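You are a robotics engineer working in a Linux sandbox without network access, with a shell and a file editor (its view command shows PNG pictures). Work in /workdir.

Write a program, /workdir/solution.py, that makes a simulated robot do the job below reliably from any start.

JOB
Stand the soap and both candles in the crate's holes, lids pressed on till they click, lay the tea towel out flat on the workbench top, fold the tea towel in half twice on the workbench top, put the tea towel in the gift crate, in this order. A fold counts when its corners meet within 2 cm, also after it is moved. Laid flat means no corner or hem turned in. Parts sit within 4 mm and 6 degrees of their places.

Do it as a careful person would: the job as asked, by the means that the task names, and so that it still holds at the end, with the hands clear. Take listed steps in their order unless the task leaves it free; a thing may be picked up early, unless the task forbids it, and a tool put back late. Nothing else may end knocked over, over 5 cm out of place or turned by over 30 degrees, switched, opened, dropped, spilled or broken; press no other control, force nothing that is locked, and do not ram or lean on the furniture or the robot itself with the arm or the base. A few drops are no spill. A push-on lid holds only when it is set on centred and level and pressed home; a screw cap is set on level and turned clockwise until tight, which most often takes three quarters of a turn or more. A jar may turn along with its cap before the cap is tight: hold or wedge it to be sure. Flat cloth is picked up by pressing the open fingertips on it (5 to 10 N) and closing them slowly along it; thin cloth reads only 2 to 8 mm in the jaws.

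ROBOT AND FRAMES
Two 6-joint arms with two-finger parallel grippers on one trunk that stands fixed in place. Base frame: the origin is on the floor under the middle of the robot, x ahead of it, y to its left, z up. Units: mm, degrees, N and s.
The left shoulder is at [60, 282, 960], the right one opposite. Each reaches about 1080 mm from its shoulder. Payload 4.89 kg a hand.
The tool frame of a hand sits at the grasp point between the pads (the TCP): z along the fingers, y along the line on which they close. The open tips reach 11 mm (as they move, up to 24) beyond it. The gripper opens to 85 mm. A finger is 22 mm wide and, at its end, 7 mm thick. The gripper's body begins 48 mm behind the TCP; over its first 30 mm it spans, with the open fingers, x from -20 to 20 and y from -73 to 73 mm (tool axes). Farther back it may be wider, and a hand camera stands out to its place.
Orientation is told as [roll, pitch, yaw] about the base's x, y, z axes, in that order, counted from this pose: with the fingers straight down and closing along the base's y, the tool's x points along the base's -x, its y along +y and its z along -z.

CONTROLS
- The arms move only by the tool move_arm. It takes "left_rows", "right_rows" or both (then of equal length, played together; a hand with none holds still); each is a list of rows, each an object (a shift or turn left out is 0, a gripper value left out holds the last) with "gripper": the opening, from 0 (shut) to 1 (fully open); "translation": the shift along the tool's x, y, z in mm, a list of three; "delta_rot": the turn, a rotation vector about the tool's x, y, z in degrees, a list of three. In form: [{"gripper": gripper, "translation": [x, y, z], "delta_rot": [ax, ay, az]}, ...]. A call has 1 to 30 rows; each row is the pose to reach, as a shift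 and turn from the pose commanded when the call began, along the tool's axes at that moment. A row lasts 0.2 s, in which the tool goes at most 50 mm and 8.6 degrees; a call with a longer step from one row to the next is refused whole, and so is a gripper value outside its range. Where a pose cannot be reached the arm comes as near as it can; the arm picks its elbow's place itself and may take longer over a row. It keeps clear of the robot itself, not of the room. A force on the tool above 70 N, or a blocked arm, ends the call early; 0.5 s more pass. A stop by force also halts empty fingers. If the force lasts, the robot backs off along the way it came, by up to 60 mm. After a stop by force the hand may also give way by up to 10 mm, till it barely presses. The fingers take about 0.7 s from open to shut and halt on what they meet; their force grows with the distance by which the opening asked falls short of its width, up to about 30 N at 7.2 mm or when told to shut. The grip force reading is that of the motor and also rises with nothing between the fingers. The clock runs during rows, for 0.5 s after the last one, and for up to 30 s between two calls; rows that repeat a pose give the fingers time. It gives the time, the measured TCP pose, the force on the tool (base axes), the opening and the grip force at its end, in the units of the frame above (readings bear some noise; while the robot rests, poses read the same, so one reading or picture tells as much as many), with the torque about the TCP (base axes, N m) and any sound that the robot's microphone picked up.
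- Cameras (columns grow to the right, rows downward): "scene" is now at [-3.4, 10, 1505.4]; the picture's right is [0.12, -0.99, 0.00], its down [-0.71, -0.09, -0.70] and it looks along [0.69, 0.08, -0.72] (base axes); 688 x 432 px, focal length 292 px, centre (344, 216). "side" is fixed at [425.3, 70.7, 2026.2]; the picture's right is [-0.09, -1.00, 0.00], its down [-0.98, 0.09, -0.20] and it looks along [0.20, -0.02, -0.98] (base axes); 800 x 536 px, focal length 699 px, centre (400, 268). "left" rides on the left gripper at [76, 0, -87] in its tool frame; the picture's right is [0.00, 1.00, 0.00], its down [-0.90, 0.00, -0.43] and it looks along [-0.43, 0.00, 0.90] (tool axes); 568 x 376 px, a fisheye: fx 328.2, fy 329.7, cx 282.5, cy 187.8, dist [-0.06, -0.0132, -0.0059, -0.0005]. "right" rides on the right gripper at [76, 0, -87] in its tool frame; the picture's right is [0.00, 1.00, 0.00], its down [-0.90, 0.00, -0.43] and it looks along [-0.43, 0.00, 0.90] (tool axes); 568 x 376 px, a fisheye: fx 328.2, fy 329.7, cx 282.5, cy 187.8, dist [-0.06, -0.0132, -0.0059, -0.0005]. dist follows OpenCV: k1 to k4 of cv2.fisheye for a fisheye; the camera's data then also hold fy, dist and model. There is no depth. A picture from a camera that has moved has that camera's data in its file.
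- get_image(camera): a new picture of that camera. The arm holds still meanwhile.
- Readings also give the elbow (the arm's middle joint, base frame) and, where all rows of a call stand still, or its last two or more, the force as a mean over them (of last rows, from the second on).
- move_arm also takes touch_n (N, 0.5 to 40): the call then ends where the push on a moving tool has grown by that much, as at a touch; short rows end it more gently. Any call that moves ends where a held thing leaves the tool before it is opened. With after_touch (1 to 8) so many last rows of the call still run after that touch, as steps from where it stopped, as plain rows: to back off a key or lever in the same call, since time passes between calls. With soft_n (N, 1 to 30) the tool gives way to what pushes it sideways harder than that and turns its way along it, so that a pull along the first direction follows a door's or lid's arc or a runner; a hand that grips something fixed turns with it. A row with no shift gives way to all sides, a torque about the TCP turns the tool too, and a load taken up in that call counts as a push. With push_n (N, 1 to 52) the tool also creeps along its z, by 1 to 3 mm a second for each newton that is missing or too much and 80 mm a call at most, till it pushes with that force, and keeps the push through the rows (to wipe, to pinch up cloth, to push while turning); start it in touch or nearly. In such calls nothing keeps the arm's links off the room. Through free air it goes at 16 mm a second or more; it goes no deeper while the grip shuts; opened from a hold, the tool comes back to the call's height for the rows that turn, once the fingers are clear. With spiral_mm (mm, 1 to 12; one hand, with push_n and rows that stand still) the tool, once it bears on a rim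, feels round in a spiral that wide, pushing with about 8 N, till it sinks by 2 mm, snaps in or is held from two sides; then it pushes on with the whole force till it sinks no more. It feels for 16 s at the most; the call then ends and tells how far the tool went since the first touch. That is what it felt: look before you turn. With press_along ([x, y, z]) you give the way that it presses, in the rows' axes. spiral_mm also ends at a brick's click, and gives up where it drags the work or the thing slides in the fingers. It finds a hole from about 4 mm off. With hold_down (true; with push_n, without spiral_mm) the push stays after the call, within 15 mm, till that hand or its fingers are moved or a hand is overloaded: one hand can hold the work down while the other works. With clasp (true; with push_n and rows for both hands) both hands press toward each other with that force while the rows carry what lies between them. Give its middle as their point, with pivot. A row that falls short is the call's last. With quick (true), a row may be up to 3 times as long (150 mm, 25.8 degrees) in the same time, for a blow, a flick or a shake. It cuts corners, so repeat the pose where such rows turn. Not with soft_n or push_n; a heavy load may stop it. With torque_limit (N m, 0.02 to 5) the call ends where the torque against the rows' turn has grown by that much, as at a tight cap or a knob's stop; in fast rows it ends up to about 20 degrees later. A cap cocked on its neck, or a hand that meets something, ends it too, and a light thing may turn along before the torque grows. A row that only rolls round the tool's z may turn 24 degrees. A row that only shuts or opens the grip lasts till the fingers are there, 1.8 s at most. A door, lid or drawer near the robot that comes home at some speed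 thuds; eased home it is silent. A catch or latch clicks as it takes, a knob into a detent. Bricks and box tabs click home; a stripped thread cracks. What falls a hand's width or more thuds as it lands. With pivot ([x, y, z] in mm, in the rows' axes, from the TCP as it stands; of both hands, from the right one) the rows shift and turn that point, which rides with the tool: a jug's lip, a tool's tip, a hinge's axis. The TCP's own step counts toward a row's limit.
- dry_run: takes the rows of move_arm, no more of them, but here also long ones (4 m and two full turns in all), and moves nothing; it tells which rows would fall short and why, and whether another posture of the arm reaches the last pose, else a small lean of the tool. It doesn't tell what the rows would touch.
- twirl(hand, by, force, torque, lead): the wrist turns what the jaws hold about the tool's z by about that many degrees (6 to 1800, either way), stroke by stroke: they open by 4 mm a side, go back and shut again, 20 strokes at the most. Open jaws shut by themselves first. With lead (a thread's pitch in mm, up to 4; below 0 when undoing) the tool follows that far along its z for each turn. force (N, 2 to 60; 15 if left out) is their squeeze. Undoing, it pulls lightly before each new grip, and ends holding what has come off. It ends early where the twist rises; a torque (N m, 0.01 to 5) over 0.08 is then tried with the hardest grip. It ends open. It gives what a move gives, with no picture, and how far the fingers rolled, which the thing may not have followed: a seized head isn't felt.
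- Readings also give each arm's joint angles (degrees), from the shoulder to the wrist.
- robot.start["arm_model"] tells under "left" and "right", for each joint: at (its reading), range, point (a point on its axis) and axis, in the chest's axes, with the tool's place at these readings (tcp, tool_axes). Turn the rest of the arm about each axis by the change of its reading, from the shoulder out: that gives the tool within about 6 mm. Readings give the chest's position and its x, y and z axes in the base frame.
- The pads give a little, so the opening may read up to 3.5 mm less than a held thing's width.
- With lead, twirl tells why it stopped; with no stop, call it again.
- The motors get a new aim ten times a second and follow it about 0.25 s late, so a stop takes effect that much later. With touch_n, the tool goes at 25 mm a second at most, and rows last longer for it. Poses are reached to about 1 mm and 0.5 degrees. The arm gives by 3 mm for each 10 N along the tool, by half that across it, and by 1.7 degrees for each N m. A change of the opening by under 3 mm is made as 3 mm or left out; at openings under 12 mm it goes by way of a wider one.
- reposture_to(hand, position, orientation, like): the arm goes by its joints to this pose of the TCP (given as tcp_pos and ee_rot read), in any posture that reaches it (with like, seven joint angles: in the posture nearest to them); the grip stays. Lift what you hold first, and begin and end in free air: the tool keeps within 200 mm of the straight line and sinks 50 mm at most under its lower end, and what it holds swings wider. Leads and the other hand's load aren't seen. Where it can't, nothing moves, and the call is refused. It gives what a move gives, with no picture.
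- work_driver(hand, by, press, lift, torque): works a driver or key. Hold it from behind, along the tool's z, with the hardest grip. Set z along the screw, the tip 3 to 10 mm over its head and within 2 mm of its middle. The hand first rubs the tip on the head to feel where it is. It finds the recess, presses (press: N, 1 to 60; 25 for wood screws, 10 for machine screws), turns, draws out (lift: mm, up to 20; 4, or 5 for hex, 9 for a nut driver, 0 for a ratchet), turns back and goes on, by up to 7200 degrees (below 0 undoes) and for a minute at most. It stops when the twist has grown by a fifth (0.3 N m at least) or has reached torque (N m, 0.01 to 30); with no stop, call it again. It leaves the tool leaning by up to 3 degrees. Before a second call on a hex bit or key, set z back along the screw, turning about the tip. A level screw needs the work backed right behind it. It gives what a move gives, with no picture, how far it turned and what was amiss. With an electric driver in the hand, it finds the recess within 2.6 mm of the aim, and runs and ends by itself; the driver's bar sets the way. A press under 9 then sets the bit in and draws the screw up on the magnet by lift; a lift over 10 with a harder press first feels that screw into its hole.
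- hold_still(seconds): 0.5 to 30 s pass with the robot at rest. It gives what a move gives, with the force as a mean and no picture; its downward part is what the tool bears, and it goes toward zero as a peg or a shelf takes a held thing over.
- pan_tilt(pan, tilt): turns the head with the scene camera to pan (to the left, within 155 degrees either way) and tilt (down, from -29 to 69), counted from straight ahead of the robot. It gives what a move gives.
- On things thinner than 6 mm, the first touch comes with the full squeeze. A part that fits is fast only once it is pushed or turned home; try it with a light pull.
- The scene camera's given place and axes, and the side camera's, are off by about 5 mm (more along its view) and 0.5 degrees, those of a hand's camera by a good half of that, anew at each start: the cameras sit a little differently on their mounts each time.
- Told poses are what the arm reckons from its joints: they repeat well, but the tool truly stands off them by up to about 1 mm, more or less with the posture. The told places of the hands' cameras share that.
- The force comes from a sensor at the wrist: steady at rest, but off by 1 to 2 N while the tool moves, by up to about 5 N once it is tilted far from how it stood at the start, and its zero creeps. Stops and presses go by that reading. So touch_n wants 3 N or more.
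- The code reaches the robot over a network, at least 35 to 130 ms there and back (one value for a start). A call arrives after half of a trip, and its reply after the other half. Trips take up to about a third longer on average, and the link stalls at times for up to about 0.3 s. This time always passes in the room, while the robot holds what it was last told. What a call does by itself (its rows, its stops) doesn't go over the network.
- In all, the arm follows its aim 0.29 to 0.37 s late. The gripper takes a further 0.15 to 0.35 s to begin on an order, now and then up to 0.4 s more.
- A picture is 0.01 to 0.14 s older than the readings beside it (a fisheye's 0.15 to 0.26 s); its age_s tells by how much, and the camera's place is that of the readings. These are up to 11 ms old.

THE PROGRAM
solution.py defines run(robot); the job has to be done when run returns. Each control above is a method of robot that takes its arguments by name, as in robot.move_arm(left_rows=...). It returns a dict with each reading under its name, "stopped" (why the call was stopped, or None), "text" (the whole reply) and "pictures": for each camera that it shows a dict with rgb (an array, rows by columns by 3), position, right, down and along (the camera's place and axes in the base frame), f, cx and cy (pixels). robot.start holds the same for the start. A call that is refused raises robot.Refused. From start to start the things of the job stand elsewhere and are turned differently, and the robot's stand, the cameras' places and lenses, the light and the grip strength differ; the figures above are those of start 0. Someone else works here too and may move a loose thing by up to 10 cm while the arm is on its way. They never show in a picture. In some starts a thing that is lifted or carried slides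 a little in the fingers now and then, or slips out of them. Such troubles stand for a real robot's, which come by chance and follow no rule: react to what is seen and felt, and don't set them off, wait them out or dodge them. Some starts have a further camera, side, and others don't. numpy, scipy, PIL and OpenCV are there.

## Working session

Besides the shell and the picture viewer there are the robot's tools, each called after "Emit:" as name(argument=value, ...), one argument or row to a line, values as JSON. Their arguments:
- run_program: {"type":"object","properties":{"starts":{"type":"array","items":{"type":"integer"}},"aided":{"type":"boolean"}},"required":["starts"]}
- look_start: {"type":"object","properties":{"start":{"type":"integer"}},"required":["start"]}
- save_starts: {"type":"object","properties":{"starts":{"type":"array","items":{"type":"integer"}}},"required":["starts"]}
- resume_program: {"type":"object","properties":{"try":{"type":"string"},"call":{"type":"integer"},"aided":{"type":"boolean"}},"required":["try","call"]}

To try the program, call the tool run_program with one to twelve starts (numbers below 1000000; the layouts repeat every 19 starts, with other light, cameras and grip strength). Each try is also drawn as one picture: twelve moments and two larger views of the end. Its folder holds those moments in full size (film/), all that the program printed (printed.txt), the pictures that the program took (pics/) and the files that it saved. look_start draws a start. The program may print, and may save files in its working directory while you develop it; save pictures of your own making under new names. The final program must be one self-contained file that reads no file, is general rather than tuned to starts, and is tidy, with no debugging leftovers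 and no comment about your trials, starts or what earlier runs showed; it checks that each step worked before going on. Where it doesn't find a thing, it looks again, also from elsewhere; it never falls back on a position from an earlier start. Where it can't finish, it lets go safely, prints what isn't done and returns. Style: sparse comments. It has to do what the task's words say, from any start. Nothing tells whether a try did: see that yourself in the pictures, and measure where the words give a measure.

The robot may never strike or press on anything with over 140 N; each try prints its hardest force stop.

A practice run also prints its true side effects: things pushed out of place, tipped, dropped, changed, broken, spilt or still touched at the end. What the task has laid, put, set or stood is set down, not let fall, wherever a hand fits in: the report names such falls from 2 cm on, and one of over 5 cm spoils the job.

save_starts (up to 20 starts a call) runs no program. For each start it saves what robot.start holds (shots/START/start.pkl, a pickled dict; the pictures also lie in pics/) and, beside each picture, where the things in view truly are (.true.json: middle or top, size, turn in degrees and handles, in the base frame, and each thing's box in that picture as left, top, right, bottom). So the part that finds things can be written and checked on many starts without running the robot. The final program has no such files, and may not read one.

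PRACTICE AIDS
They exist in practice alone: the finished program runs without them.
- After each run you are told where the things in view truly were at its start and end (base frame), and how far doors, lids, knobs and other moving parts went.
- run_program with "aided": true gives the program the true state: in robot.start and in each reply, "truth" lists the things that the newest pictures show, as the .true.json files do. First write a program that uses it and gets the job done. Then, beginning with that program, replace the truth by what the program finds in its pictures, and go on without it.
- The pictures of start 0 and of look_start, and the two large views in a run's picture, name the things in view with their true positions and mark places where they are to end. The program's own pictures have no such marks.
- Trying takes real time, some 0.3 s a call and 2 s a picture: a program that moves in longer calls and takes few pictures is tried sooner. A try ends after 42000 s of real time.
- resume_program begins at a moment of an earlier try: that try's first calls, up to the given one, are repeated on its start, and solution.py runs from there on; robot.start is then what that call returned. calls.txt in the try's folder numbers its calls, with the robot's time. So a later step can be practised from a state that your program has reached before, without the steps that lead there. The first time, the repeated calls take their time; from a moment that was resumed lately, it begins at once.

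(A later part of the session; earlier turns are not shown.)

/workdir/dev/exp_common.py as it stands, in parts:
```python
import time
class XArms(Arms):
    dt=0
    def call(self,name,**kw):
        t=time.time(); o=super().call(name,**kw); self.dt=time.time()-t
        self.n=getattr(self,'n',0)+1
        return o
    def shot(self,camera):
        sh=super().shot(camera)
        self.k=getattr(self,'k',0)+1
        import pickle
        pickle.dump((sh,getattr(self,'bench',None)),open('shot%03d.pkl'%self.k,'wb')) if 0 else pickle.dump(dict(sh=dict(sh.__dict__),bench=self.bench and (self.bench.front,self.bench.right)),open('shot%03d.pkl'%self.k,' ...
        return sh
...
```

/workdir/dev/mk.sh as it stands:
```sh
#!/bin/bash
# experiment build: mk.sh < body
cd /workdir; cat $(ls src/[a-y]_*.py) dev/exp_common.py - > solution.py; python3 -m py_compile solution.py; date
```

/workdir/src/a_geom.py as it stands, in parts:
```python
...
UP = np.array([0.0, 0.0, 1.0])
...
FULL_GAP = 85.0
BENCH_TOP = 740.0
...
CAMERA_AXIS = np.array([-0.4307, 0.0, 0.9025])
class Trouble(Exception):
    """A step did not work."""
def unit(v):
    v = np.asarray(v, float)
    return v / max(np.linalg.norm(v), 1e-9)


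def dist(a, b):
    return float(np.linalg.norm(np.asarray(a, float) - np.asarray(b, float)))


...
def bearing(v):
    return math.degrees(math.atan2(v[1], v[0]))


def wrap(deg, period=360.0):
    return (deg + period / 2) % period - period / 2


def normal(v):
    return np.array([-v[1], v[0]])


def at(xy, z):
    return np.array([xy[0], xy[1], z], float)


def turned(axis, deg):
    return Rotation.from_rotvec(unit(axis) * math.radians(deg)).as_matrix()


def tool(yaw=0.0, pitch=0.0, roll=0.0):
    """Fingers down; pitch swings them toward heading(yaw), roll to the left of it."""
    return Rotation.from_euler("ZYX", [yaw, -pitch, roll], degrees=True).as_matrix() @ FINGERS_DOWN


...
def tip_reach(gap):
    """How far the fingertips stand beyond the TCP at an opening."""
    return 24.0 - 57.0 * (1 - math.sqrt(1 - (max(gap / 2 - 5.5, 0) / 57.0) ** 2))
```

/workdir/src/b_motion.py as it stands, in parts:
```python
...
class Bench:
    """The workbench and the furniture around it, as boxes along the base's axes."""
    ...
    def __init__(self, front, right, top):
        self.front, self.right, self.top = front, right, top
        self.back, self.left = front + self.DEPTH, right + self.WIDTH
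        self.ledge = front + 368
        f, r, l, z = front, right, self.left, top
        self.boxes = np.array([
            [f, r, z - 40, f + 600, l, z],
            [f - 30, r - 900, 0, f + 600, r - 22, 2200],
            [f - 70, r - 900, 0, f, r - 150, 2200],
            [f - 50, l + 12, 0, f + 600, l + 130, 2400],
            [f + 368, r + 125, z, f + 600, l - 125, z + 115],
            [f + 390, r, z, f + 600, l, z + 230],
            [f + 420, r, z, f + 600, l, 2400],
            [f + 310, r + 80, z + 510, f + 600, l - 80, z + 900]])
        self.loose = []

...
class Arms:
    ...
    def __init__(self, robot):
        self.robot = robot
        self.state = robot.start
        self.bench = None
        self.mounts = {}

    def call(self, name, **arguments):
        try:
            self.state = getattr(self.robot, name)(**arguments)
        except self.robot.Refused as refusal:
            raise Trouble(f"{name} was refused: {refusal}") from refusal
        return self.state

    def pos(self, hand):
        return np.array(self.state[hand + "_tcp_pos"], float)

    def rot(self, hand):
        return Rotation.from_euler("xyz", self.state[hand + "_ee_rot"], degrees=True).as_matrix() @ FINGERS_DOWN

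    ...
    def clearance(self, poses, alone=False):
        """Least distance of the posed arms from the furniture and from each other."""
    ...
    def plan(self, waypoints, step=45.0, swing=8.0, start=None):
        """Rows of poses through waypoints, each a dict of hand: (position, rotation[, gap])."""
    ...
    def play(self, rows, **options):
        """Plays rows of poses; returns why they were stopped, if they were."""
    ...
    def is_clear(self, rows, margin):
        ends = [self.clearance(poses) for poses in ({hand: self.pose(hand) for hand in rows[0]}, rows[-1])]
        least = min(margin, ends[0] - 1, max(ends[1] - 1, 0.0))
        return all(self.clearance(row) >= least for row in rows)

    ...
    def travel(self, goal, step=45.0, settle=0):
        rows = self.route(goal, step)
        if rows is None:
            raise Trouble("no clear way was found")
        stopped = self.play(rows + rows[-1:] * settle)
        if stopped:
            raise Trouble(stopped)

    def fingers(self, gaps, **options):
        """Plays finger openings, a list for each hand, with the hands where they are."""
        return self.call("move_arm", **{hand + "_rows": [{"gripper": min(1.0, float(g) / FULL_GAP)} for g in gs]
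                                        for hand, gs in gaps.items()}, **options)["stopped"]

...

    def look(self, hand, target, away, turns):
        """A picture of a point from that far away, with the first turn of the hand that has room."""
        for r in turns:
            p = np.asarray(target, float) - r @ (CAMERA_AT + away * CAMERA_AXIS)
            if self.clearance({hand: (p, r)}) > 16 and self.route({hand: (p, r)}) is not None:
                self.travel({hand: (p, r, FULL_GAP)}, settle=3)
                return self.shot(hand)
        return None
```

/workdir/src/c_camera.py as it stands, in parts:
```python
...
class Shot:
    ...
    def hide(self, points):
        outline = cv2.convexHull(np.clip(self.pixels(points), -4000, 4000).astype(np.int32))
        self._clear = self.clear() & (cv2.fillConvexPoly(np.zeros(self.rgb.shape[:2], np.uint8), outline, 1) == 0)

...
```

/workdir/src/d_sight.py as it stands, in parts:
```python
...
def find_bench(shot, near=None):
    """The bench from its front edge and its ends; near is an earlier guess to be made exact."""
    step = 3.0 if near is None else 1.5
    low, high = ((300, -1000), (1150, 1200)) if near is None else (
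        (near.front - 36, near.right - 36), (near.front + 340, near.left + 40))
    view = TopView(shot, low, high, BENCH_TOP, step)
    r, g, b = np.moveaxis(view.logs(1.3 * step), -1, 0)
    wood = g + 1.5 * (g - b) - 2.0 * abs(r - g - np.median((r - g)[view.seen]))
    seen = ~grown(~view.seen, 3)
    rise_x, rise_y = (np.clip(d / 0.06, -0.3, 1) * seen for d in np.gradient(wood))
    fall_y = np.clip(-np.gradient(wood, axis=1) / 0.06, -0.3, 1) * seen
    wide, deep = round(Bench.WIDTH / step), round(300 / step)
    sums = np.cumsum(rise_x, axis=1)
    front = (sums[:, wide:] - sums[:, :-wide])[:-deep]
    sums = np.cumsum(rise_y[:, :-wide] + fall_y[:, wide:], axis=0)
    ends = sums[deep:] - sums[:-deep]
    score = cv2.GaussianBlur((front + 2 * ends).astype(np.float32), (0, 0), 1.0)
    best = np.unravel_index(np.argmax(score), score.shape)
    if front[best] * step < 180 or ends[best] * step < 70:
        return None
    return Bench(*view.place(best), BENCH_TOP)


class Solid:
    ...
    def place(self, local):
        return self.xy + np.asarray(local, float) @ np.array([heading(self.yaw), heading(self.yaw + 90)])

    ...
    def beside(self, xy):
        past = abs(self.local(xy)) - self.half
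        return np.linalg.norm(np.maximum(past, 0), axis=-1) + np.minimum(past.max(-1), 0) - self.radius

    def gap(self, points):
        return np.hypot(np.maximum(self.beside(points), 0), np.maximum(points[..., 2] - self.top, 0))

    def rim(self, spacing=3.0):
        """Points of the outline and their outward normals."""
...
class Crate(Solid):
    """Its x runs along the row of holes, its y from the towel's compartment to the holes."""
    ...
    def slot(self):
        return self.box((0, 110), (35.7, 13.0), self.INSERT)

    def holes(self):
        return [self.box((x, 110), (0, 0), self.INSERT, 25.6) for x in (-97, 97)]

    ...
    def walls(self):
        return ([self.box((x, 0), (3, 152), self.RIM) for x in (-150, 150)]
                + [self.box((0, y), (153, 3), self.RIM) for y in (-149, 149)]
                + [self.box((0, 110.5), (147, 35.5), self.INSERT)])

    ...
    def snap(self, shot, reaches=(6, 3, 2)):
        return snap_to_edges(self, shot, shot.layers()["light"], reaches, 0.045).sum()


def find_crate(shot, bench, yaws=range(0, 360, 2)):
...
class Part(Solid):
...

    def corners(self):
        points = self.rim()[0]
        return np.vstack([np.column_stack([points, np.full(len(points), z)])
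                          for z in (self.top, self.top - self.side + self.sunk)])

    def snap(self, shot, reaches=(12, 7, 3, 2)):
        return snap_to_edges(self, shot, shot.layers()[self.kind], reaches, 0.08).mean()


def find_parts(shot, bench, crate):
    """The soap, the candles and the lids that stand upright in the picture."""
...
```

View /workdir/viz/m.png

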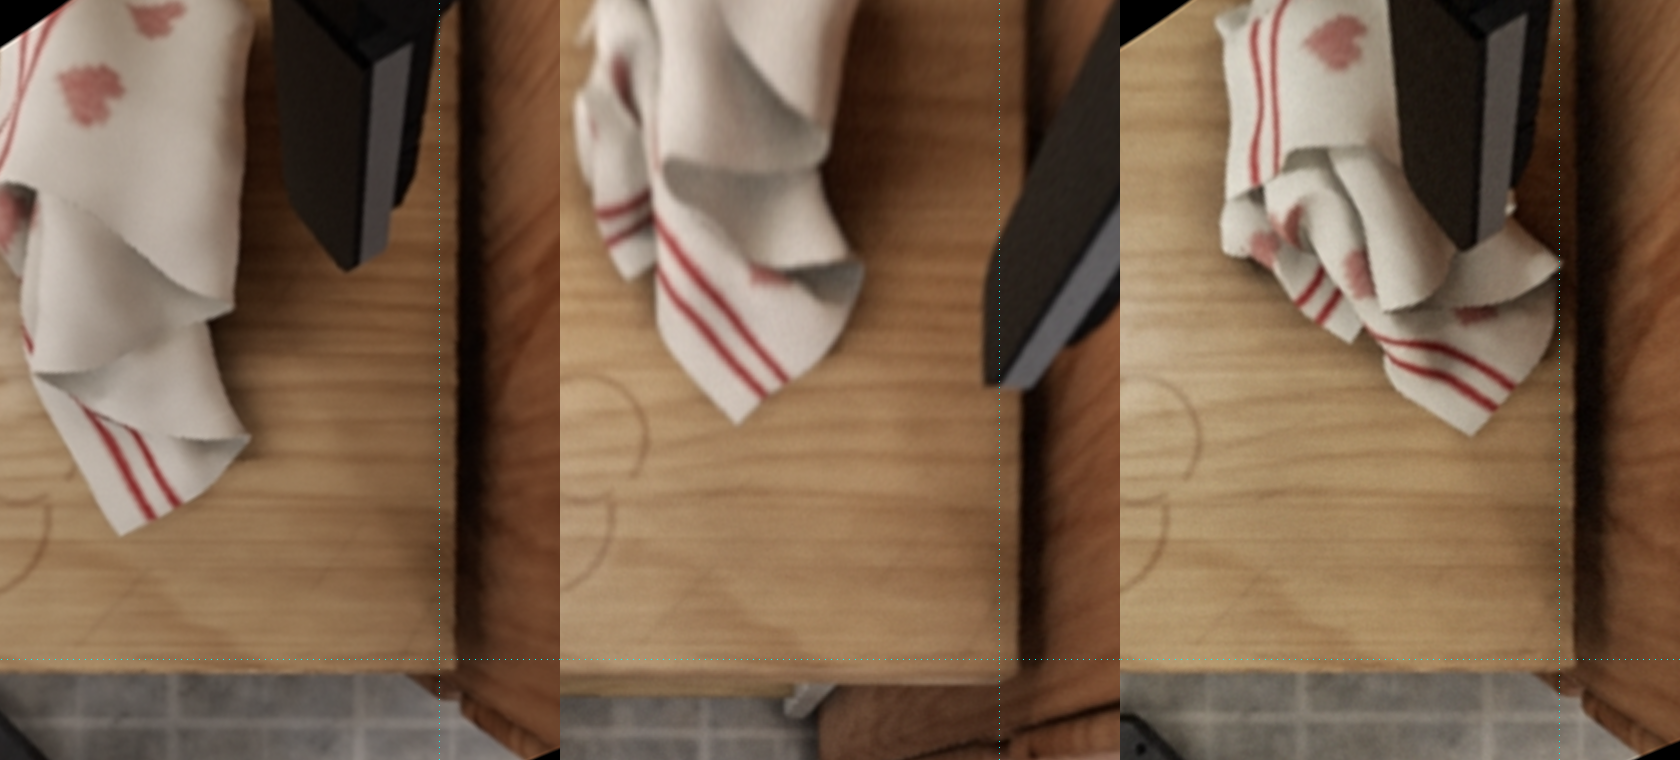

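```bash
cd /workdir && python3 - <<'EOF'
p='/workdir/src/d_sight.py'; s=open(p).read()
s=s.replace("(near.front - 36, near.right - 36), (near.front + 340, near.left + 40))","(near.front - 42, near.right - 45), (near.front + 330, near.left + 48))")
s=s.replace("round(Bench.WIDTH / step)","round((Bench.WIDTH + 20) / step)")
s=s.replace("    return Bench(*view.place(best), BENCH_TOP)","    return Bench(*(view.place(best) + (20 if near is None else 7, 10)), BENCH_TOP)")
open(p,'w').write(s)
p='/workdir/src/b_motion.py'; s=open(p).read()
s=s.replace("[f, r, z - 40, f + 600, l, z],","[f - 8, r - 10, z - 40, f + 600, l + 10, z],")
s=s.replace('''        self.mounts = {}
''','''        self.mounts = {}
        self.clicks = 0
''')
s=s.replace('''from refusal
        return self.state''','''from refusal
        self.clicks += any(sound in str(self.state.get("heard")) for sound in ("snap", "click"))
        return self.state''')
s=s.replace('''    def look(self, hand, target, away, turns):
        """A picture of a point from that far away, with the first turn of the hand that has room."""
        for r in turns:
''','''    def look(self, hand, target, away, yaw=0.0, spread=45):
        """A picture of a point from that far away, from as straight above it as the room allows."""
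        turns = [(tool(yaw + dy, pitch, roll), abs(dy)) for dy in range(-spread, spread + 1, 15)
                 for pitch in (-22, -12, -2, 8, 18) for roll in (0, -12, 12, -24, 24, -36, 36)]
        turns.sort(key=lambda turn: math.degrees(math.acos(-(turn[0] @ CAMERA_AXIS)[2])) + 0.3 * turn[1])
        for r, _ in turns:
''')
s=s.replace('''    def fingers(self''','''    def lower(self, hand, by, touch, step=4.0, **options):
        """Straight down, till the hand meets something; tells whether it did."""
        p, r = self.pose(hand)
        return self.play(self.plan([{hand: (p - by * UP, r)}], step), touch_n=touch, **options) is not None

    def press(self, hand, force, rows=6, **options):
        self.call("move_arm", **{hand + "_rows": [{}] * rows}, push_n=force,
                  press_along=(self.rot(hand).T @ -UP).tolist(), **options)

    def rise(self, hand, by, step=30.0):
        """Up, and toward the robot where the ledge is in the way."""
        p, r = self.pose(hand)
        for back in (0.0, 0.3, 0.7):
            rows = self.plan([{hand: (p + [-back * by, 0, by], r)}], step)
            if self.is_clear(rows, 2.0) and self.clearance(rows[-1]) > 0:
                return self.play(rows)
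        return self.play(self.plan([{hand: (p - by * r[:, 2], r)}], step))

    def fingers(self''')
open(p,'w').write(s)
EOF
cat > src/e_parts.py <<'EOF'
# ---------------------------------------------------------------- the soap, the candles and their lids

def finger_spheres(p, r, gap):
    return np.array([[*(p + r @ [x, side * (gap / 2 + radius), tip_reach(gap) - back]), radius]
                     for side in (-1, 1) for x in (-7, 0, 7) for back, radius in ((4, 4), (14, 6), (30, 9))])


class Grasp:
    """A way to hold a part, from where it stands to its seat."""

    def __init__(self, part, start, end, width):
        self.start, self.end, self.width = start, end, width
        self.inset = 5.0 if part.kind == "lid" else 9.0
        self.opening = min(FULL_GAP, width + 20)

    def pose(self, xy, top, r):
        return at(xy, top - self.inset) - (tip_reach(self.width) - self.inset) * r[:, 2], r

    def held(self, part, p, r):
        """The part as it should sit in a hand at that pose."""
        there = copy.copy(part)
        middle = p + (tip_reach(self.width) - self.inset) * r[:, 2]
        there.xy, there.top, there.sunk = middle[:2], middle[2] + self.inset, 0.0
        there.yaw = part.yaw + bearing(r[:, 1]) - bearing(self.start[:, 1])
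        return there


class Packer:
    """Finds the crate, and stands the parts in it."""

    HAND = "left"

    def __init__(self, arms):
        self.arms = arms
        self.crate, self.parts = None, []
        self.clicked = [False, False]

    def park(self, hand):
        bench = self.arms.bench
        y = min(bench.right + 900, 600) if hand == "left" else min(bench.right + 190, -260)
        self.arms.travel({hand: ([bench.front - 70, y, bench.top + 320], tool())})

    def find_room(self):
        arms = self.arms
        for pan, tilt in ((None, None), (8, 48), (-10, 55), (25, 55), (8, 38)):
            if pan is not None:
                arms.call("pan_tilt", pan=pan, tilt=tilt)
            shot = arms.shot("scene")
            arms.bench = find_bench(shot)
            self.crate = arms.bench and find_crate(shot, arms.bench)
            if self.crate:
                break
        else:
            raise Trouble("the workbench and the crate were not found")
        self.calibrate()
        bench = arms.bench
        for ahead, aside in ((90, 130), (60, 190), (130, 100)):
            shot = arms.look("right", [bench.front + ahead, bench.right + aside, bench.top], 330)
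            exact = shot and find_bench(shot, bench)
            if exact:
                arms.bench = exact
                break
        self.park("right")

    def calibrate(self):
        arms = self.arms
        for turn in (0, 25, -25):
            self.park("left")
            shots = [arms.look("right", at(self.crate.xy, Crate.INSERT), 340, 60 + turn / 2)]
            self.park("right")
            for yaw in (-100, 100, 0):
                shots.append(arms.look("left", at(self.crate.xy, Crate.INSERT), 320, yaw + turn, 15))
            shots = [shot for shot in shots if shot]
            self.crate = find_crate(shots[-1], arms.bench) or self.crate
            found = calibrate(shots, self.crate)
            if found:
                arms.mounts, self.crate = found
                return
        raise Trouble("the cameras could not be made to agree on the crate")

    def see_crate(self, shot):
        crate = copy.copy(self.crate)
        if crate.snap(shot) < 150:
            crate = find_crate(shot, self.arms.bench, self.crate.yaw + np.arange(-60, 61, 2))
            if crate is None or crate.snap(shot) < 110:
                return False
        self.crate = crate
        return True

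    def seats(self, kind):
        return [self.crate.slot()] if kind == "soap" else self.crate.holes()

    def sitting_in(self, kind, seat):
        for part in self.parts:
            if part.kind == kind and dist(part.xy, seat.xy) < 3.5 and (part.sunk or part.top == Part.LID_TOP):
                return part
        return self.sitting_in("lid", seat) if kind == "candle" else None

    def survey(self):
        """Looks at the crate, from several sides if need be, till every part is accounted for."""
        arms, self.parts = self.arms, []
        for yaw, away in ((0, 320), (-80, 330), (80, 330), (0, 420), (-130, 400), (130, 400)):
            shot = arms.look(self.HAND, at(self.crate.xy, Crate.INSERT), away, yaw)
            if shot is None or not self.see_crate(shot):
                continue
            self.parts += [new for new in find_parts(shot, arms.bench, self.crate)
                           if all(old.kind != new.kind or dist(old.xy, new.xy) > 15 for old in self.parts)]
            arms.bench.loose = self.crate.walls() + self.parts
            count = {kind: sum(part.kind == kind for part in self.parts) for kind in Part.SHAPES}
            count["candle"] += sum(getattr(self.sitting_in("candle", seat), "kind", "") == "lid"
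                                   for seat in self.crate.holes())
            if count == {"soap": 1, "candle": 2, "lid": 2}:
                return
            if count["soap"] > 1 or max(count.values()) > 2:
                self.parts = []

    def next_move(self):
        for kind in Part.SHAPES:
            taken = [self.sitting_in(kind, seat) for seat in self.seats(kind)]
            moves = [(part, k) for part in self.parts if part.kind == kind and part not in taken
                     for k, seat in enumerate(self.seats(kind))
                     if taken[k] is None and (kind != "lid" or self.sitting_in("candle", seat))]
            if moves:
                return min(moves, key=lambda move: dist(move[0].xy, self.seats(kind)[move[1]].xy))
        return None

    def undone(self):
        names = {"soap": "the soap is not in its slot", "candle": "a candle is not in its hole",
                 "lid": "a lid is not on its candle"}
        left = [names[kind] for kind in names for seat in self.seats(kind) if not self.sitting_in(kind, seat)]
        return left or ["a lid has not clicked" for clicked in self.clicked if not clicked]

    def pack(self):
        pressed = [0, 0]
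        for _ in range(22):
            self.survey()
            move = self.next_move()
            loose = [k for k, seat in enumerate(self.crate.holes())
                     if self.sitting_in("lid", seat) and not self.clicked[k] and pressed[k] < 3]
            if move is None and not loose:
                break
            try:
                if move:
                    self.transfer(*move)
                    continue
                k = loose[0]
                pressed[k] += 1
                if pressed[k] > 1:
                    self.transfer(self.sitting_in("lid", self.crate.holes()[k]), k)
                else:
                    self.press_lid(k)
            except Trouble:
                self.let_go()
        return self.undone()

    def let_go(self):
        arms, hand = self.arms, self.HAND
        if 15 < arms.gap(hand) < 75 and arms.state[hand + "_grip_force"] > 12:
            arms.lower(hand, arms.pos(hand)[2] - BENCH_TOP - 24, 5)
            arms.fingers({hand: [arms.gap(hand) + 14] * 2})
        arms.rise(hand, max(10.0, BENCH_TOP + 125 - arms.pos(hand)[2]))

    def room_for(self, p, r, gap, without):
        """Clearance of the arm, and of the fingers, with the hand low over the crate."""
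        arm = min(self.arms.clearance({self.HAND: (p + lift * UP, r)}) for lift in (0, 25, 55))
        balls = finger_spheres(p, r, gap)
        return arm, min((solid.gap(balls[:, :3]) - balls[:, 3]).min()
                        for solid in self.arms.bench.loose if solid not in without)

    def choose_grasp(self, part, seat, top):
        if part.kind == "soap":
            turns = [wrap(seat.yaw - part.yaw, 180) + half for half in (0, 180)]
            options = [(part.yaw + quarter, turn, 70.0 if quarter % 180 else 25.0)
                       for quarter in (0, 90, 180, 270) for turn in turns]
        else:
            options = [(yaw, turn, 2 * part.radius) for yaw in range(-165, 181, 15)
                       for turn in (0, -30, 30, -60, 60, -90, 90)]
        without = [part, *[p for p in self.parts if dist(p.xy, seat.xy) < 5]]
        best = (np.inf, None)
        for pitch in (0, 10, 20, 30):
            for yaw, turn, width in options:
                cost = pitch + 0.05 * abs(wrap(yaw)) + 0.1 * abs(turn) + 12 * (width == 70)
                if cost >= best[0]:
                    continue
                grasp = Grasp(part, tool(yaw, pitch), tool(yaw + turn, pitch), width)
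                arm, fingers = np.min([
                    self.room_for(*grasp.pose(part.xy, part.top, grasp.start), grasp.opening, without),
                    self.room_for(*grasp.pose(seat.xy, top, grasp.end), width + 12, without)], axis=0)
                cost += 3 * max(0, 12 - arm) + 4 * max(0, 6 - fingers)
                if arm > 3 and fingers > 1.5 and cost < best[0]:
                    best = (cost, grasp)
        if best[1] is None:
            raise Trouble(f"there is no room to take the {part.kind}")
        return best[1]

    def offset_in_hand(self, shot, grasp, part):
        """How the part sits off its place in the hand: along and across the jaws, and turned."""
        p, r = self.arms.pose(self.HAND)
        due, seen = grasp.held(part, p, r), grasp.held(part, p, r)
        if seen.snap(shot, (6, 3, 2)) < 0.2:
            return None
        off, across = seen.xy - due.xy, unit(r[:2, 1])
        return np.array([off @ normal(across), off @ across, 0.5 * (seen.yaw - due.yaw)])

    def pick(self, part, grasp):
        arms, hand = self.arms, self.HAND
        p, r = grasp.pose(part.xy, part.top, grasp.start)
        arms.travel({hand: (p + 55 * UP, r, grasp.opening)}, settle=3)
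        seen = copy.copy(part)
        if seen.snap(arms.shot(hand), (5, 3, 2)) < 0.3 or dist(seen.xy, part.xy) > 5:
            raise Trouble(f"the {part.kind} is not where it was")
        part.xy = (part.xy + seen.xy) / 2
        p, r = grasp.pose(part.xy, part.top, grasp.start)
        if arms.move({hand: (p + 30 * UP, r)}, {hand: (p, r)}, step=5, touch_n=6):
            raise Trouble(f"something is in the way of the {part.kind}")
        arms.fingers({hand: [max(0.0, grasp.width - 12)] * 3})
        if abs(arms.gap(hand) - grasp.width) > 4:
            arms.fingers({hand: [grasp.opening] * 2})
            raise Trouble(f"the {part.kind} was missed")

    def carry_lift(self, part, seat, rim):
        """The least lift at which the part clears everything on its way."""
        way = np.linspace(part.xy, seat.xy, 30)
        reach = part.radius + np.linalg.norm(part.half) + 6
        tops = [solid.top for solid in self.arms.bench.loose if solid is not part and solid.beside(way).min() < reach]
        return max([rim, *tops]) + 7 - (part.top - part.height)

    def transfer(self, part, k):
        arms, hand, lid = self.arms, self.HAND, part.kind == "lid"
        seat = self.seats(part.kind)[k]
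        top = Part.LID_TOP if lid else Crate.FLOOR + part.height
        depth = 7.0 if lid else Crate.INSERT - Crate.FLOOR
        grasp = self.choose_grasp(part, seat, top)
        self.pick(part, grasp)
        gripped = self.offset_in_hand(arms.shot(hand), grasp, part)
        start = arms.pose(hand)
        lift = self.carry_lift(part, seat, top - part.height + depth)
        over = {hand: grasp.pose(seat.xy, part.top + lift, grasp.end)}
        hover = {hand: grasp.pose(seat.xy, top + depth + 6, grasp.end)}
        arms.move({hand: (start[0] + lift * UP, start[1])}, over, hover, step=18, swing=6, settle=3)
        if abs(arms.gap(hand) - grasp.width) > 4:
            raise Trouble(f"the {part.kind} slipped out")
        shot = arms.shot(hand)
        carried = self.offset_in_hand(shot, grasp, part)
        LOG("in hand", part.kind, gripped, carried)
        slid = gripped is not None and (carried is None or np.linalg.norm(carried - gripped) > 1.5)
        clicks = arms.clicks
        if slid or not self.insert(part, grasp, k, top, depth, shot):
            arms.move(over, {hand: (start[0] + lift * UP, start[1])}, step=18, swing=6)
            raise Trouble(f"the {part.kind} did not go in")
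        arms.fingers({hand: [grasp.width + 12] * 2})
        arms.rise(hand, 40)
        if lid:
            self.clicked[k] = arms.clicks > clicks
            arms.bench.loose.remove(part)
            if not self.clicked[k]:
                self.press_lid(k)

    def insert(self, part, grasp, k, top, depth, shot):
        arms, hand = self.arms, self.HAND
        for solid in (grasp.held(part, *arms.pose(hand)), *[p for p in self.parts if p is not part]):
            shot.hide(solid.corners(3.0))
        crate = copy.copy(self.crate)
        agreeing = crate.snap(shot, (3, 2))
        LOG("crate", agreeing, crate.xy - self.crate.xy, crate.yaw - self.crate.yaw)
        before = self.seats(part.kind)[k].xy
        if agreeing > 45:
            crate, self.crate = self.crate, crate
            seen = self.seats(part.kind)[k].xy
            self.crate = crate
        aim = (before + seen) / 2 if agreeing > 45 else before
        p, r = grasp.pose(aim, top, grasp.end)
        short = lambda: arms.pos(hand)[2] - p[2]
        arms.move({hand: (p + (depth + 3) * UP, r)}, {hand: (p - 4 * UP, r)}, step=2.5, touch_n=5)
        LOG("touch", short(), aim - before)
        if short() > 1.5:
            arms.press(hand, 9)
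            LOG("press", short())
        if short() > 3:
            arms.press(hand, 11, 3, spiral_mm=3.5)
            LOG("spiral", short())
        if short() > 3:
            arms.rise(hand, depth + 6 - short())
            return False
        return True

    def press_lid(self, k):
        arms, hand = self.arms, self.HAND
        now = bearing(arms.rot(hand)[:2, 1]) - 90
        for pitch, yaw in ((pitch, yaw) for pitch in (0, 10, 20, 30) for yaw in (now, 0, -30, 30, -60, 60)):
            r = tool(yaw, pitch)
            p = tips_on(at(self.crate.holes()[k].xy, Part.LID_TOP), r, 0.0)
            if min(arms.clearance({hand: (p + lift * UP, r)}) for lift in (-3, 25)) > 6:
                break
        else:
            raise Trouble("there is no room to press a lid")
        arms.travel({hand: (p + 22 * UP, r, 0.0)}, settle=3)
        clicks = arms.clicks
        if not arms.lower(hand, 27, 5):
            raise Trouble("no lid was felt on the candle")
        for force in (26, 40, 52):
            arms.press(hand, force, 9)
            LOG("lid", force, arms.pos(hand)[2] - p[2], arms.state.get("heard"))
            if arms.clicks > clicks:
                self.clicked[k] = True
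                break
        arms.rise(hand, 40)


EOF
python3 - <<'EOF'
p='/workdir/src/d_sight.py'; s=open(p).read()
s=s.replace('''    def corners(self):
        points = self.rim()[0]
        return np.vstack([np.column_stack([points, np.full(len(points), z)])
                          for z in (self.top, self.top - self.side + self.sunk)])''','''    def corners(self, margin):
        points, normals = self.rim()
        return np.vstack([np.column_stack([points + margin * normals, np.full(len(points), z)])
                          for z in (self.top, self.top - self.height + self.sunk)])''')
open(p,'w').write(s)
p='/workdir/src/a_geom.py'; s=open(p).read()
s+='''def tips_on(point, r, gap):
    """The TCP at which the lowest edge of the fingertips lies on a point."""
    return np.asarray(point, float) - tip_reach(gap) * r[:, 2] + 11 * r[:, 0] * np.clip(r[2, 0] / 0.15, -1, 1)


'''
open(p,'w').write(s)
p='/workdir/dev/exp_common.py'; s=open(p).read()
s=s.replace("import time\n","""import time
ARMS=[]
def LOG(*a):
    f=lambda v: np.round(v,1).tolist() if isinstance(v,(np.ndarray,float,np.floating)) else v
    print('%.0f'%ARMS[0].state.get('t',0),'c%d'%ARMS[0].n,*[f(v) for v in a],file=open('log.txt','a'))
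_init=Trouble.__init__
def _logged(self,*a): _init(self,*a); LOG('TROUBLE',*a)
Trouble.__init__=_logged
""",1)
s=s.replace("    dt=0\n","    dt=0;n=0\n    def __init__(self,robot): super().__init__(robot); ARMS.append(self)\n")
s=s.replace("        self.k=getattr(self,'k',0)+1\n","        self.n+=1; self.k=self.n\n")
open(p,'w').write(s)
EOF
dev/mk.sh <<'EOF'
def run(robot):
    a=XArms(robot); P=Packer(a)
    P.find_room(); LOG('bench',a.bench.front,a.bench.right,'crate',P.crate.xy,P.crate.yaw,a.mounts['left'],a.mounts.get('right'))
    print(P.pack())
    P.park('left')
EOF
```

```text
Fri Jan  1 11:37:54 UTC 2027
```

Emit:
run_program(
  starts=[13,17,22,28,30,34],
  aided=true,
)

```text
start 13: the program ran to its end; ended at 539 s after 310 calls; force stops 0; side effects: none; picture: runs/013_start13/film.png
truly, at the start (base frame, mm): green potted candle middle [668.0, 474.0, 770.0], turned -90.0 degrees; green potted candle middle [668.0, 290.0, 770.0], turned -90.0 degrees; purple soap bar middle [641.0, 382.0, 770.0], turned -82.0 degrees; wooden candle lid middle [571.0, 452.0, 756.0], turned -90.0 degrees; wooden candle lid middle [571.0, 312.0, 756.0], turned -90.0 degrees; tea towel middle [602.0, -181.0, 763.0], its own corners [[572.0, -201.0, 741.0], [717.0, -156.0, 741.0], [585.0, -120.0, 777.0], [432.0, -201.0, 741.0]], 19% lying open; workbench top top [648.0, 210.0, 740.0], turned -90.0 degrees; gift crate top [621.0, 382.0, 746.0], turned -90.0 degrees; ribbon rack leaflet middle [851.0, -10.0, 991.0], turned -90.0 degrees; candle pyramid leaflet middle [851.0, 430.0, 991.0], turned -90.0 degrees; gift crate middle [656.0, 382.0, 756.0], turned -90.0 degrees; yellow baby t-shirt middle [678.0, 700.0, 763.0], its own corners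 (two of the hem, then the upper outer ends) [[734.0, 651.0, 775.0], [582.0, 650.0, 742.0], [664.0, 796.0, 741.0], [753.0, 668.0, 767.0]], the middle of its top edge [745.0, 655.0, 742.0], 25% lying open
truly, at the end (base frame, mm): green potted candle middle [670.0, 470.0, 770.0], turned -90.0 degrees; green potted candle middle [767.0, 284.0, 770.0], turned -86.0 degrees; purple soap bar middle [767.0, 381.0, 770.0], turned -91.0 degrees; wooden candle lid middle [571.0, 452.0, 756.0], turned -90.0 degrees; wooden candle lid middle [571.0, 312.0, 756.0], turned -90.0 degrees; tea towel middle [602.0, -181.0, 763.0], its own corners [[572.0, -201.0, 741.0], [717.0, -156.0, 741.0], [585.0, -120.0, 777.0], [432.0, -201.0, 741.0]], 19% lying open; workbench top top [648.0, 210.0, 740.0], turned -90.0 degrees; gift crate top [621.0, 382.0, 746.0], turned -90.0 degrees; paint bottle middle [472.0, -536.0, 739.0], turned -163.0 degrees
['a candle is not in its hole', 'a lid is not on its candle', 'a lid is not on its candle']

start 17: the program ran to its end; ended at 269 s after 139 calls; force stops 0; side effects: none; picture: runs/013_start17/film.png
truly, at the start (base frame, mm): green potted candle middle [629.0, 197.0, 770.0], turned -48.0 degrees; green potted candle middle [753.0, 60.0, 770.0], turned -48.0 degrees; purple soap bar middle [671.0, 111.0, 770.0], turned -40.0 degrees; wooden candle lid middle [572.0, 116.0, 756.0], turned -48.0 degrees; wooden candle lid middle [666.0, 12.0, 756.0], turned -48.0 degrees; tea towel middle [715.0, -431.0, 765.0], its own corners [[697.0, -460.0, 741.0], [823.0, -387.0, 741.0], [679.0, -371.0, 772.0], [578.0, -487.0, 741.0]], 17% lying open; workbench top top [698.0, 60.0, 740.0], turned -90.0 degrees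; gift crate top [656.0, 97.0, 746.0], turned -48.0 degrees; candle pyramid leaflet middle [901.0, 280.0, 991.0], turned -90.0 degrees; gift crate middle [682.0, 121.0, 756.0], turned -48.0 degrees; ribbon rack leaflet middle [901.0, -160.0, 991.0], turned -90.0 degrees; yellow baby t-shirt middle [728.0, 550.0, 763.0], its own corners (two of the hem, then the upper outer ends) [[784.0, 501.0, 775.0], [632.0, 500.0, 742.0], [714.0, 646.0, 741.0], [803.0, 518.0, 767.0]], the middle of its top edge [795.0, 505.0, 742.0], 25% lying open
truly, at the end (base frame, mm): green potted candle middle [696.0, 267.0, 770.0], turned -46.0 degrees; green potted candle middle [826.0, 122.0, 770.0], turned -46.0 degrees; purple soap bar middle [761.0, 194.0, 770.0], turned -49.0 degrees; wooden candle lid middle [696.0, 267.0, 797.0], turned -45.0 degrees; wooden candle lid middle [826.0, 122.0, 797.0], turned -48.0 degrees; tea towel middle [715.0, -431.0, 765.0], its own corners [[697.0, -460.0, 741.0], [823.0, -387.0, 741.0], [679.0, -371.0, 772.0], [578.0, -487.0, 741.0]], 17% lying open; workbench top top [698.0, 60.0, 740.0], turned -90.0 degrees; gift crate top [652.0, 98.0, 746.0], turned -49.0 degrees
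[]

start 22: the program ran to its end; ended at 206 s after 107 calls; force stops 0; side effects: none; picture: runs/013_start22/film.png
truly, at the start (base frame, mm): green potted candle middle [681.0, 288.0, 770.0], turned -99.0 degrees; green potted candle middle [653.0, 106.0, 770.0], turned -99.0 degrees; purple soap bar middle [640.0, 201.0, 770.0], turned -91.0 degrees; wooden candle lid middle [581.0, 281.0, 756.0], turned -99.0 degrees; wooden candle lid middle [560.0, 142.0, 756.0], turned -99.0 degrees; tea towel middle [733.0, -318.0, 764.0], its own corners [[703.0, -338.0, 741.0], [844.0, -314.0, 741.0], [756.0, -257.0, 764.0], [578.0, -306.0, 741.0]], 18% lying open; workbench top top [697.0, 110.0, 740.0], turned -90.0 degrees; gift crate top [620.0, 204.0, 746.0], turned -99.0 degrees; candle pyramid leaflet middle [901.0, 330.0, 991.0], turned -90.0 degrees; gift crate middle [655.0, 199.0, 756.0], turned -99.0 degrees; ribbon rack leaflet middle [901.0, -110.0, 991.0], turned -90.0 degrees
truly, at the end (base frame, mm): green potted candle middle [779.0, 279.0, 770.0], turned -99.0 degrees; green potted candle middle [750.0, 87.0, 770.0], turned -99.0 degrees; purple soap bar middle [765.0, 182.0, 770.0], turned -99.0 degrees; wooden candle lid middle [779.0, 279.0, 797.0], turned -98.0 degrees; wooden candle lid middle [750.0, 87.0, 797.0], turned -99.0 degrees; tea towel middle [733.0, -318.0, 764.0], its own corners [[703.0, -338.0, 741.0], [844.0, -314.0, 741.0], [756.0, -257.0, 764.0], [578.0, -306.0, 741.0]], 18% lying open; workbench top top [697.0, 110.0, 740.0], turned -90.0 degrees; gift crate top [621.0, 204.0, 746.0], turned -99.0 degrees
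[]

start 28: the program ran to its end; ended at 154 s after 87 calls; force stops 0; side effects: none; picture: runs/013_start28/film.png
truly, at the start (base frame, mm): green potted candle middle [597.0, 252.0, 770.0], turned -5.0 degrees; green potted candle middle [780.0, 235.0, 770.0], turned -5.0 degrees; purple soap bar middle [686.0, 217.0, 770.0], turned 3.0 degrees; wooden candle lid middle [610.0, 153.0, 756.0], turned -5.0 degrees; wooden candle lid middle [749.0, 141.0, 756.0], turned -5.0 degrees; tea towel middle [668.0, -346.0, 764.0], its own corners [[649.0, -375.0, 741.0], [758.0, -276.0, 741.0], [639.0, -283.0, 761.0], [532.0, -430.0, 741.0]], 18% lying open; workbench top top [698.0, 110.0, 740.0], turned -90.0 degrees; gift crate top [684.0, 197.0, 746.0], turned -5.0 degrees; ribbon rack leaflet middle [901.0, -110.0, 991.0], turned -90.0 degrees; gift crate middle [687.0, 232.0, 756.0], turned -5.0 degrees; candle pyramid leaflet middle [901.0, 330.0, 991.0], turned -90.0 degrees
truly, at the end (base frame, mm): green potted candle middle [601.0, 349.0, 770.0], turned -5.0 degrees; green potted candle middle [794.0, 332.0, 770.0], turned -6.0 degrees; purple soap bar middle [697.0, 341.0, 770.0], turned -5.0 degrees; wooden candle lid middle [601.0, 349.0, 797.0], turned -5.0 degrees; wooden candle lid middle [794.0, 332.0, 797.0], turned -6.0 degrees; tea towel middle [668.0, -346.0, 764.0], its own corners [[649.0, -375.0, 741.0], [758.0, -276.0, 741.0], [639.0, -283.0, 761.0], [532.0, -430.0, 741.0]], 18% lying open; workbench top top [698.0, 110.0, 740.0], turned -90.0 degrees; gift crate top [684.0, 196.0, 746.0], turned -5.0 degrees
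[]

start 30: the program ran to its end; ended at 191 s after 105 calls; force stops 0; side effects: none; picture: runs/013_start30/film.png
truly, at the start (base frame, mm): green potted candle middle [662.0, 321.0, 770.0], turned 78.0 degrees; green potted candle middle [701.0, 501.0, 770.0], turned 78.0 degrees; purple soap bar middle [708.0, 406.0, 770.0], turned 86.0 degrees; wooden candle lid middle [761.0, 322.0, 756.0], turned 78.0 degrees; wooden candle lid middle [791.0, 459.0, 756.0], turned 78.0 degrees; tea towel middle [721.0, -302.0, 763.0], its own corners [[704.0, -325.0, 741.0], [829.0, -252.0, 741.0], [686.0, -243.0, 775.0], [571.0, -351.0, 741.0]], 19% lying open; workbench top top [698.0, 210.0, 740.0], turned -90.0 degrees; gift crate top [727.0, 401.0, 746.0], turned 78.0 degrees; ribbon rack leaflet middle [901.0, -10.0, 991.0], turned -90.0 degrees; gift crate middle [693.0, 409.0, 756.0], turned 78.0 degrees; candle pyramid leaflet middle [901.0, 430.0, 991.0], turned -90.0 degrees
truly, at the end (base frame, mm): green potted candle middle [566.0, 337.0, 770.0], turned 78.0 degrees; green potted candle middle [607.0, 527.0, 770.0], turned 78.0 degrees; purple soap bar middle [586.0, 431.0, 770.0], turned 78.0 degrees; wooden candle lid middle [566.0, 337.0, 797.0], turned 77.0 degrees; wooden candle lid middle [607.0, 527.0, 797.0], turned 79.0 degrees; tea towel middle [721.0, -302.0, 763.0], its own corners [[704.0, -325.0, 741.0], [829.0, -252.0, 741.0], [686.0, -243.0, 775.0], [571.0, -351.0, 741.0]], 19% lying open; workbench top top [698.0, 210.0, 740.0], turned -90.0 degrees; gift crate top [728.0, 401.0, 746.0], turned 78.0 degrees; gift crate middle [694.0, 408.0, 756.0], turned 78.0 degrees; paint bottle middle [522.0, -536.0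, 739.0], turned -163.0 degrees
[]

start 34: the program ran to its end; ended at 180 s after 91 calls; force stops 0; side effects: none; picture: runs/013_start34/film.png
truly, at the start (base frame, mm): green potted candle middle [782.0, 248.0, 770.0], turned 171.0 degrees; green potted candle middle [600.0, 277.0, 770.0], turned 171.0 degrees; purple soap bar middle [695.0, 290.0, 770.0], turned 179.0 degrees; wooden candle lid middle [776.0, 348.0, 756.0], turned 171.0 degrees; wooden candle lid middle [637.0, 370.0, 756.0], turned 171.0 degrees; tea towel middle [668.0, -328.0, 765.0], its own corners [[655.0, -356.0, 741.0], [742.0, -240.0, 741.0], [620.0, -288.0, 781.0], [552.0, -434.0, 741.0]], 19% lying open; workbench top top [698.0, 110.0, 740.0], turned -90.0 degrees; gift crate top [699.0, 309.0, 746.0], turned 171.0 degrees; ribbon rack leaflet middle [901.0, -110.0, 991.0], turned -90.0 degrees; gift crate middle [693.0, 275.0, 756.0], turned 171.0 degrees; candle pyramid leaflet middle [901.0, 330.0, 991.0], turned -90.0 degrees; yellow baby t-shirt middle [728.0, 600.0, 763.0], its own corners (two of the hem, then the upper outer ends) [[784.0, 551.0, 775.0], [632.0, 550.0, 742.0], [714.0, 696.0, 741.0], [803.0, 568.0, 767.0]], the middle of its top edge [795.0, 555.0, 742.0], 25% lying open
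truly, at the end (base frame, mm): green potted candle middle [770.0, 148.0, 770.0], turned 170.0 degrees; green potted candle middle [580.0, 182.0, 770.0], turned 168.0 degrees; purple soap bar middle [675.0, 165.0, 770.0], turned 170.0 degrees; wooden candle lid middle [770.0, 148.0, 797.0], turned 170.0 degrees; wooden candle lid middle [580.0, 182.0, 797.0], turned 169.0 degrees; tea towel middle [668.0, -328.0, 765.0], its own corners [[655.0, -356.0, 741.0], [742.0, -240.0, 741.0], [620.0, -288.0, 781.0], [552.0, -434.0, 741.0]], 19% lying open; workbench top top [698.0, 110.0, 740.0], turned -90.0 degrees; gift crate top [700.0, 308.0, 746.0], turned 170.0 degrees
[]
```

```bash
cd /workdir && head -32 runs/013_start13/log.txt | cut -c1-170; for s in 17 22 30 34; do echo "== $s"; cut -c1-150 runs/013_start$s/log.txt; done
```

```text
33 c14 bench 420.0 -380.0 crate [657.4, 381.0] 270.0 [1.5, -0.4, 1.0, 0.1, -0.0, 0.1] [-1.6, 1.3, -0.5, -0.1, 0.2, 0.2]
46 c23 in hand soap [0.0, 0.0, 0.0] None
48 c24 TROUBLE the soap did not go in
68 c36 in hand soap [0.5, 0.0, 0.2] None
70 c37 TROUBLE the soap did not go in
89 c49 in hand soap [-1.1, 0.0, -0.1] [1.9, -0.0, 0.1]
92 c50 TROUBLE the soap did not go in
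111 c62 in hand soap [-0.7, -0.0, 0.1] None
113 c63 TROUBLE the soap did not go in
133 c75 in hand soap [0.5, -0.0, 0.1] None
135 c76 TROUBLE the soap did not go in
153 c87 TROUBLE the soap slipped out
168 c97 in hand soap [0.4, 0.0, 0.1] None
170 c98 TROUBLE the soap did not go in
188 c110 in hand soap [1.1, -0.0, 0.1] None
190 c111 TROUBLE the soap did not go in
209 c123 in hand soap [0.1, 0.0, 0.1] None
211 c124 TROUBLE the soap did not go in
230 c136 in hand soap [0.8, 0.0, 0.1] None
232 c137 TROUBLE the soap did not go in
251 c149 in hand soap [0.4, 0.0, -0.1] None
253 c150 TROUBLE the soap did not go in
272 c162 in hand soap [0.6, 0.0, 0.1] None
274 c163 TROUBLE the soap did not go in
292 c174 TROUBLE the soap slipped out
306 c184 in hand soap [0.7, 0.0, -0.2] [0.5, 0.0, -0.0]
306 c184 crate 176 [0.6, 0.5] -0.0
309 c185 touch 0.0 [0.3, 0.2]
332 c198 in hand candle [-0.4, 0.3, -0.0] [0.5, 0.4, -0.0]
332 c198 crate 92 [0.3, -0.2] 0.1
335 c199 touch 1.9 [0.2, -0.0]
337 c200 press 1.8
== 17
30 c14 bench 466.5 -527.0 crate [680.6, 122.0] 312.1 [0.1, -1.8, 1.8, 0.3, 0.1, 0.0] [1.8, 1.1, 5.7, -0.0, 0.0, -0.0]
42 c23 in hand soap [0.3, 0.1, -0.4] [1.5, 1.0, 0.8]
44 c24 TROUBLE the soap did not go in
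63 c36 in hand soap [0.5, 0.0, -0.5] [1.8, 0.4, 0.1]
63 c36 crate 80 [1.1, 0.5] -0.1
66 c37 touch 15.8 [0.6, 0.2]
68 c38 press 0.2
84 c49 in hand candle [0.4, 1.6, -0.0] [1.0, 0.6, -0.0]
84 c49 crate 70 [0.8, 0.3] -0.0
86 c50 touch 15.9 [0.4, 0.2]
88 c51 press 4.5
105 c52 spiral -0.3
123 c63 in hand candle [-1.5, 0.9, -0.0] [-4.2, 0.9, -0.0]
125 c64 TROUBLE the candle did not go in
145 c76 in hand candle [-2.6, 0.8, -0.0] [-3.9, 0.3, -0.0]
145 c76 crate 48 [1.2, -0.8] -0.0
148 c77 touch -0.2 [0.6, -0.4]
170 c90 in hand lid [0.6, 0.7, -0.0] [0.3, 0.6, -0.0]
170 c90 crate 84 [0.7, 0.6] -0.0
172 c91 touch 0.7 [0.4, 0.3]
180 c96 lid 26 -0.8 snap
198 c106 in hand candle None None
198 c106 crate 71 [0.9, -0.5] 0.2
201 c107 touch 26.8 [0.5, 0.0]
203 c108 press 26.8
210 c109 spiral 26.9
214 c111 TROUBLE the candle did not go in
242 c125 in hand lid [-0.7, 1.4, 0.0] [-1.6, 1.0, 0.0]
242 c125 crate 85 [1.5, 0.1] -0.0
245 c126 touch 1.2 [0.7, 0.0]
253 c131 lid 26 -1.0 snap
== 22
31 c14 bench 466.5 -477.5 crate [654.1, 198.7] 261.2 [-0.1, 1.5, 0.7, 0.2, -0.2, -0.2] [0.5, -1.2, 1.9, 0.1, -0.0, 0.2]
43 c23 in hand soap [0.9, -0.0, 0.0] [0.9, 0.0, 0.0]
43 c23 crate 174 [0.6, 0.9] 0.1
47 c24 touch 0.0 [0.3, 0.5]
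69 c37 in hand candle [-0.3, 1.0, -0.0] [0.5, 0.7, -0.0]
69 c37 crate 94 [-0.2, 1.2] -0.1
72 c38 touch 0.0 [-0.1, 0.5]
93 c51 in hand candle [-0.4, 1.1, 0.0] [0.2, 1.3, 0.0]
93 c51 crate 69 [0.8, 1.5] -0.1
97 c52 touch -0.3 [0.3, 0.7]
120 c65 in hand lid [1.3, 0.9, 0.0] [0.8, 1.1, -0.0]
120 c65 crate 82 [-0.0, 1.1] -0.0
122 c66 touch 1.2 [0.0, 0.5]
131 c71 lid 26 -0.7 snap
168 c89 in hand lid [0.8, 0.9, 0.0] [1.0, 0.7, 0.0]
168 c89 crate 89 [0.6, 0.9] 0.1
170 c90 touch 1.2 [0.3, 0.5]
180 c95 lid 26 -0.9 snap
== 30
33 c14 bench 466.5 -378.5 crate [692.9, 409.1] 77.4 [0.4, -1.7, 2.8, 0.4, 0.2, 0.1] [-0.4, 3.9, 3.7, -0.2, 0.2, 0.1]
47 c23 in hand soap [0.2, 0.0, 0.0] [1.2, -0.4, -0.3]
47 c23 crate 72 [-0.2, -0.0] -0.5
49 c24 touch 15.6 [-0.0, 0.4]
51 c25 press 0.3
68 c36 in hand candle [0.2, 0.9, -0.0] [0.8, 0.4, 0.0]
68 c36 crate 81 [0.8, 0.8] -0.4
72 c37 touch 0.7 [0.9, 0.7]
87 c48 in hand candle [-0.4, 0.5, -0.0] [0.4, 0.6, -0.0]
87 c48 crate 49 [0.7, -0.2] -0.1
91 c49 touch 0.2 [0.3, 0.0]
108 c60 in hand lid [0.3, 0.3, 0.0] [3.0, 1.2, -0.0]
111 c61 TROUBLE the lid did not go in
132 c73 in hand lid [-0.4, 0.7, 0.0] [0.1, 0.1, 0.0]
132 c73 crate 51 [0.9, -0.4] -0.0
135 c74 touch 4.5 [0.4, -0.2]
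137 c75 press 0.9
146 c80 lid 26 -0.3 snap
162 c90 in hand lid [-0.1, 0.6, 0.0] [0.1, 0.6, -0.0]
162 c90 crate 82 [0.8, 0.6] -0.3
164 c91 touch 1.6 [0.7, 0.5]
166 c92 press 1.3
175 c97 lid 26 -0.1 snap
== 34
32 c14 bench 468.0 -476.0 crate [691.8, 274.8] 170.8 [-1.3, 2.4, -3.6, -0.3, 0.1, 0.0] [0.8, 3.8, -0.6, -0.2, 0.0, 0.1]
44 c23 in hand soap [1.1, 1.4, 0.3] [1.4, 0.5, -0.2]
44 c23 crate 74 [0.5, -0.4] -0.1
48 c24 touch 0.4 [0.2, -0.2]
64 c35 in hand candle [0.1, 0.9, -0.0] [0.5, 0.7, 0.0]
64 c35 crate 50 [1.2, 0.1] 0.1
66 c36 touch 15.9 [0.6, -0.0]
68 c37 press 7.5
86 c38 spiral -0.7
102 c49 in hand candle [-0.2, 0.9, -0.0] [1.0, 0.4, 0.0]
102 c49 crate 43 [1.2, -1.0] 0.4
106 c50 touch 0.3 [0.0, 0.0]
128 c63 in hand lid [1.2, 0.4, 0.0] [1.1, 1.1, -0.0]
128 c63 crate 51 [1.0, 0.0] 0.1
130 c64 touch 7.1 [0.5, -0.0]
132 c65 press 6.9
136 c66 spiral 1.4
145 c71 lid 26 -0.1 snap
162 c81 in hand lid [2.1, 0.3, 0.0] [1.5, 0.7, 0.0]
162 c81 crate 45 [1.9, 0.6] 0.8
164 c82 touch 1.4 [0.0, 0.0]
174 c87 lid 26 -0.1 snap
```

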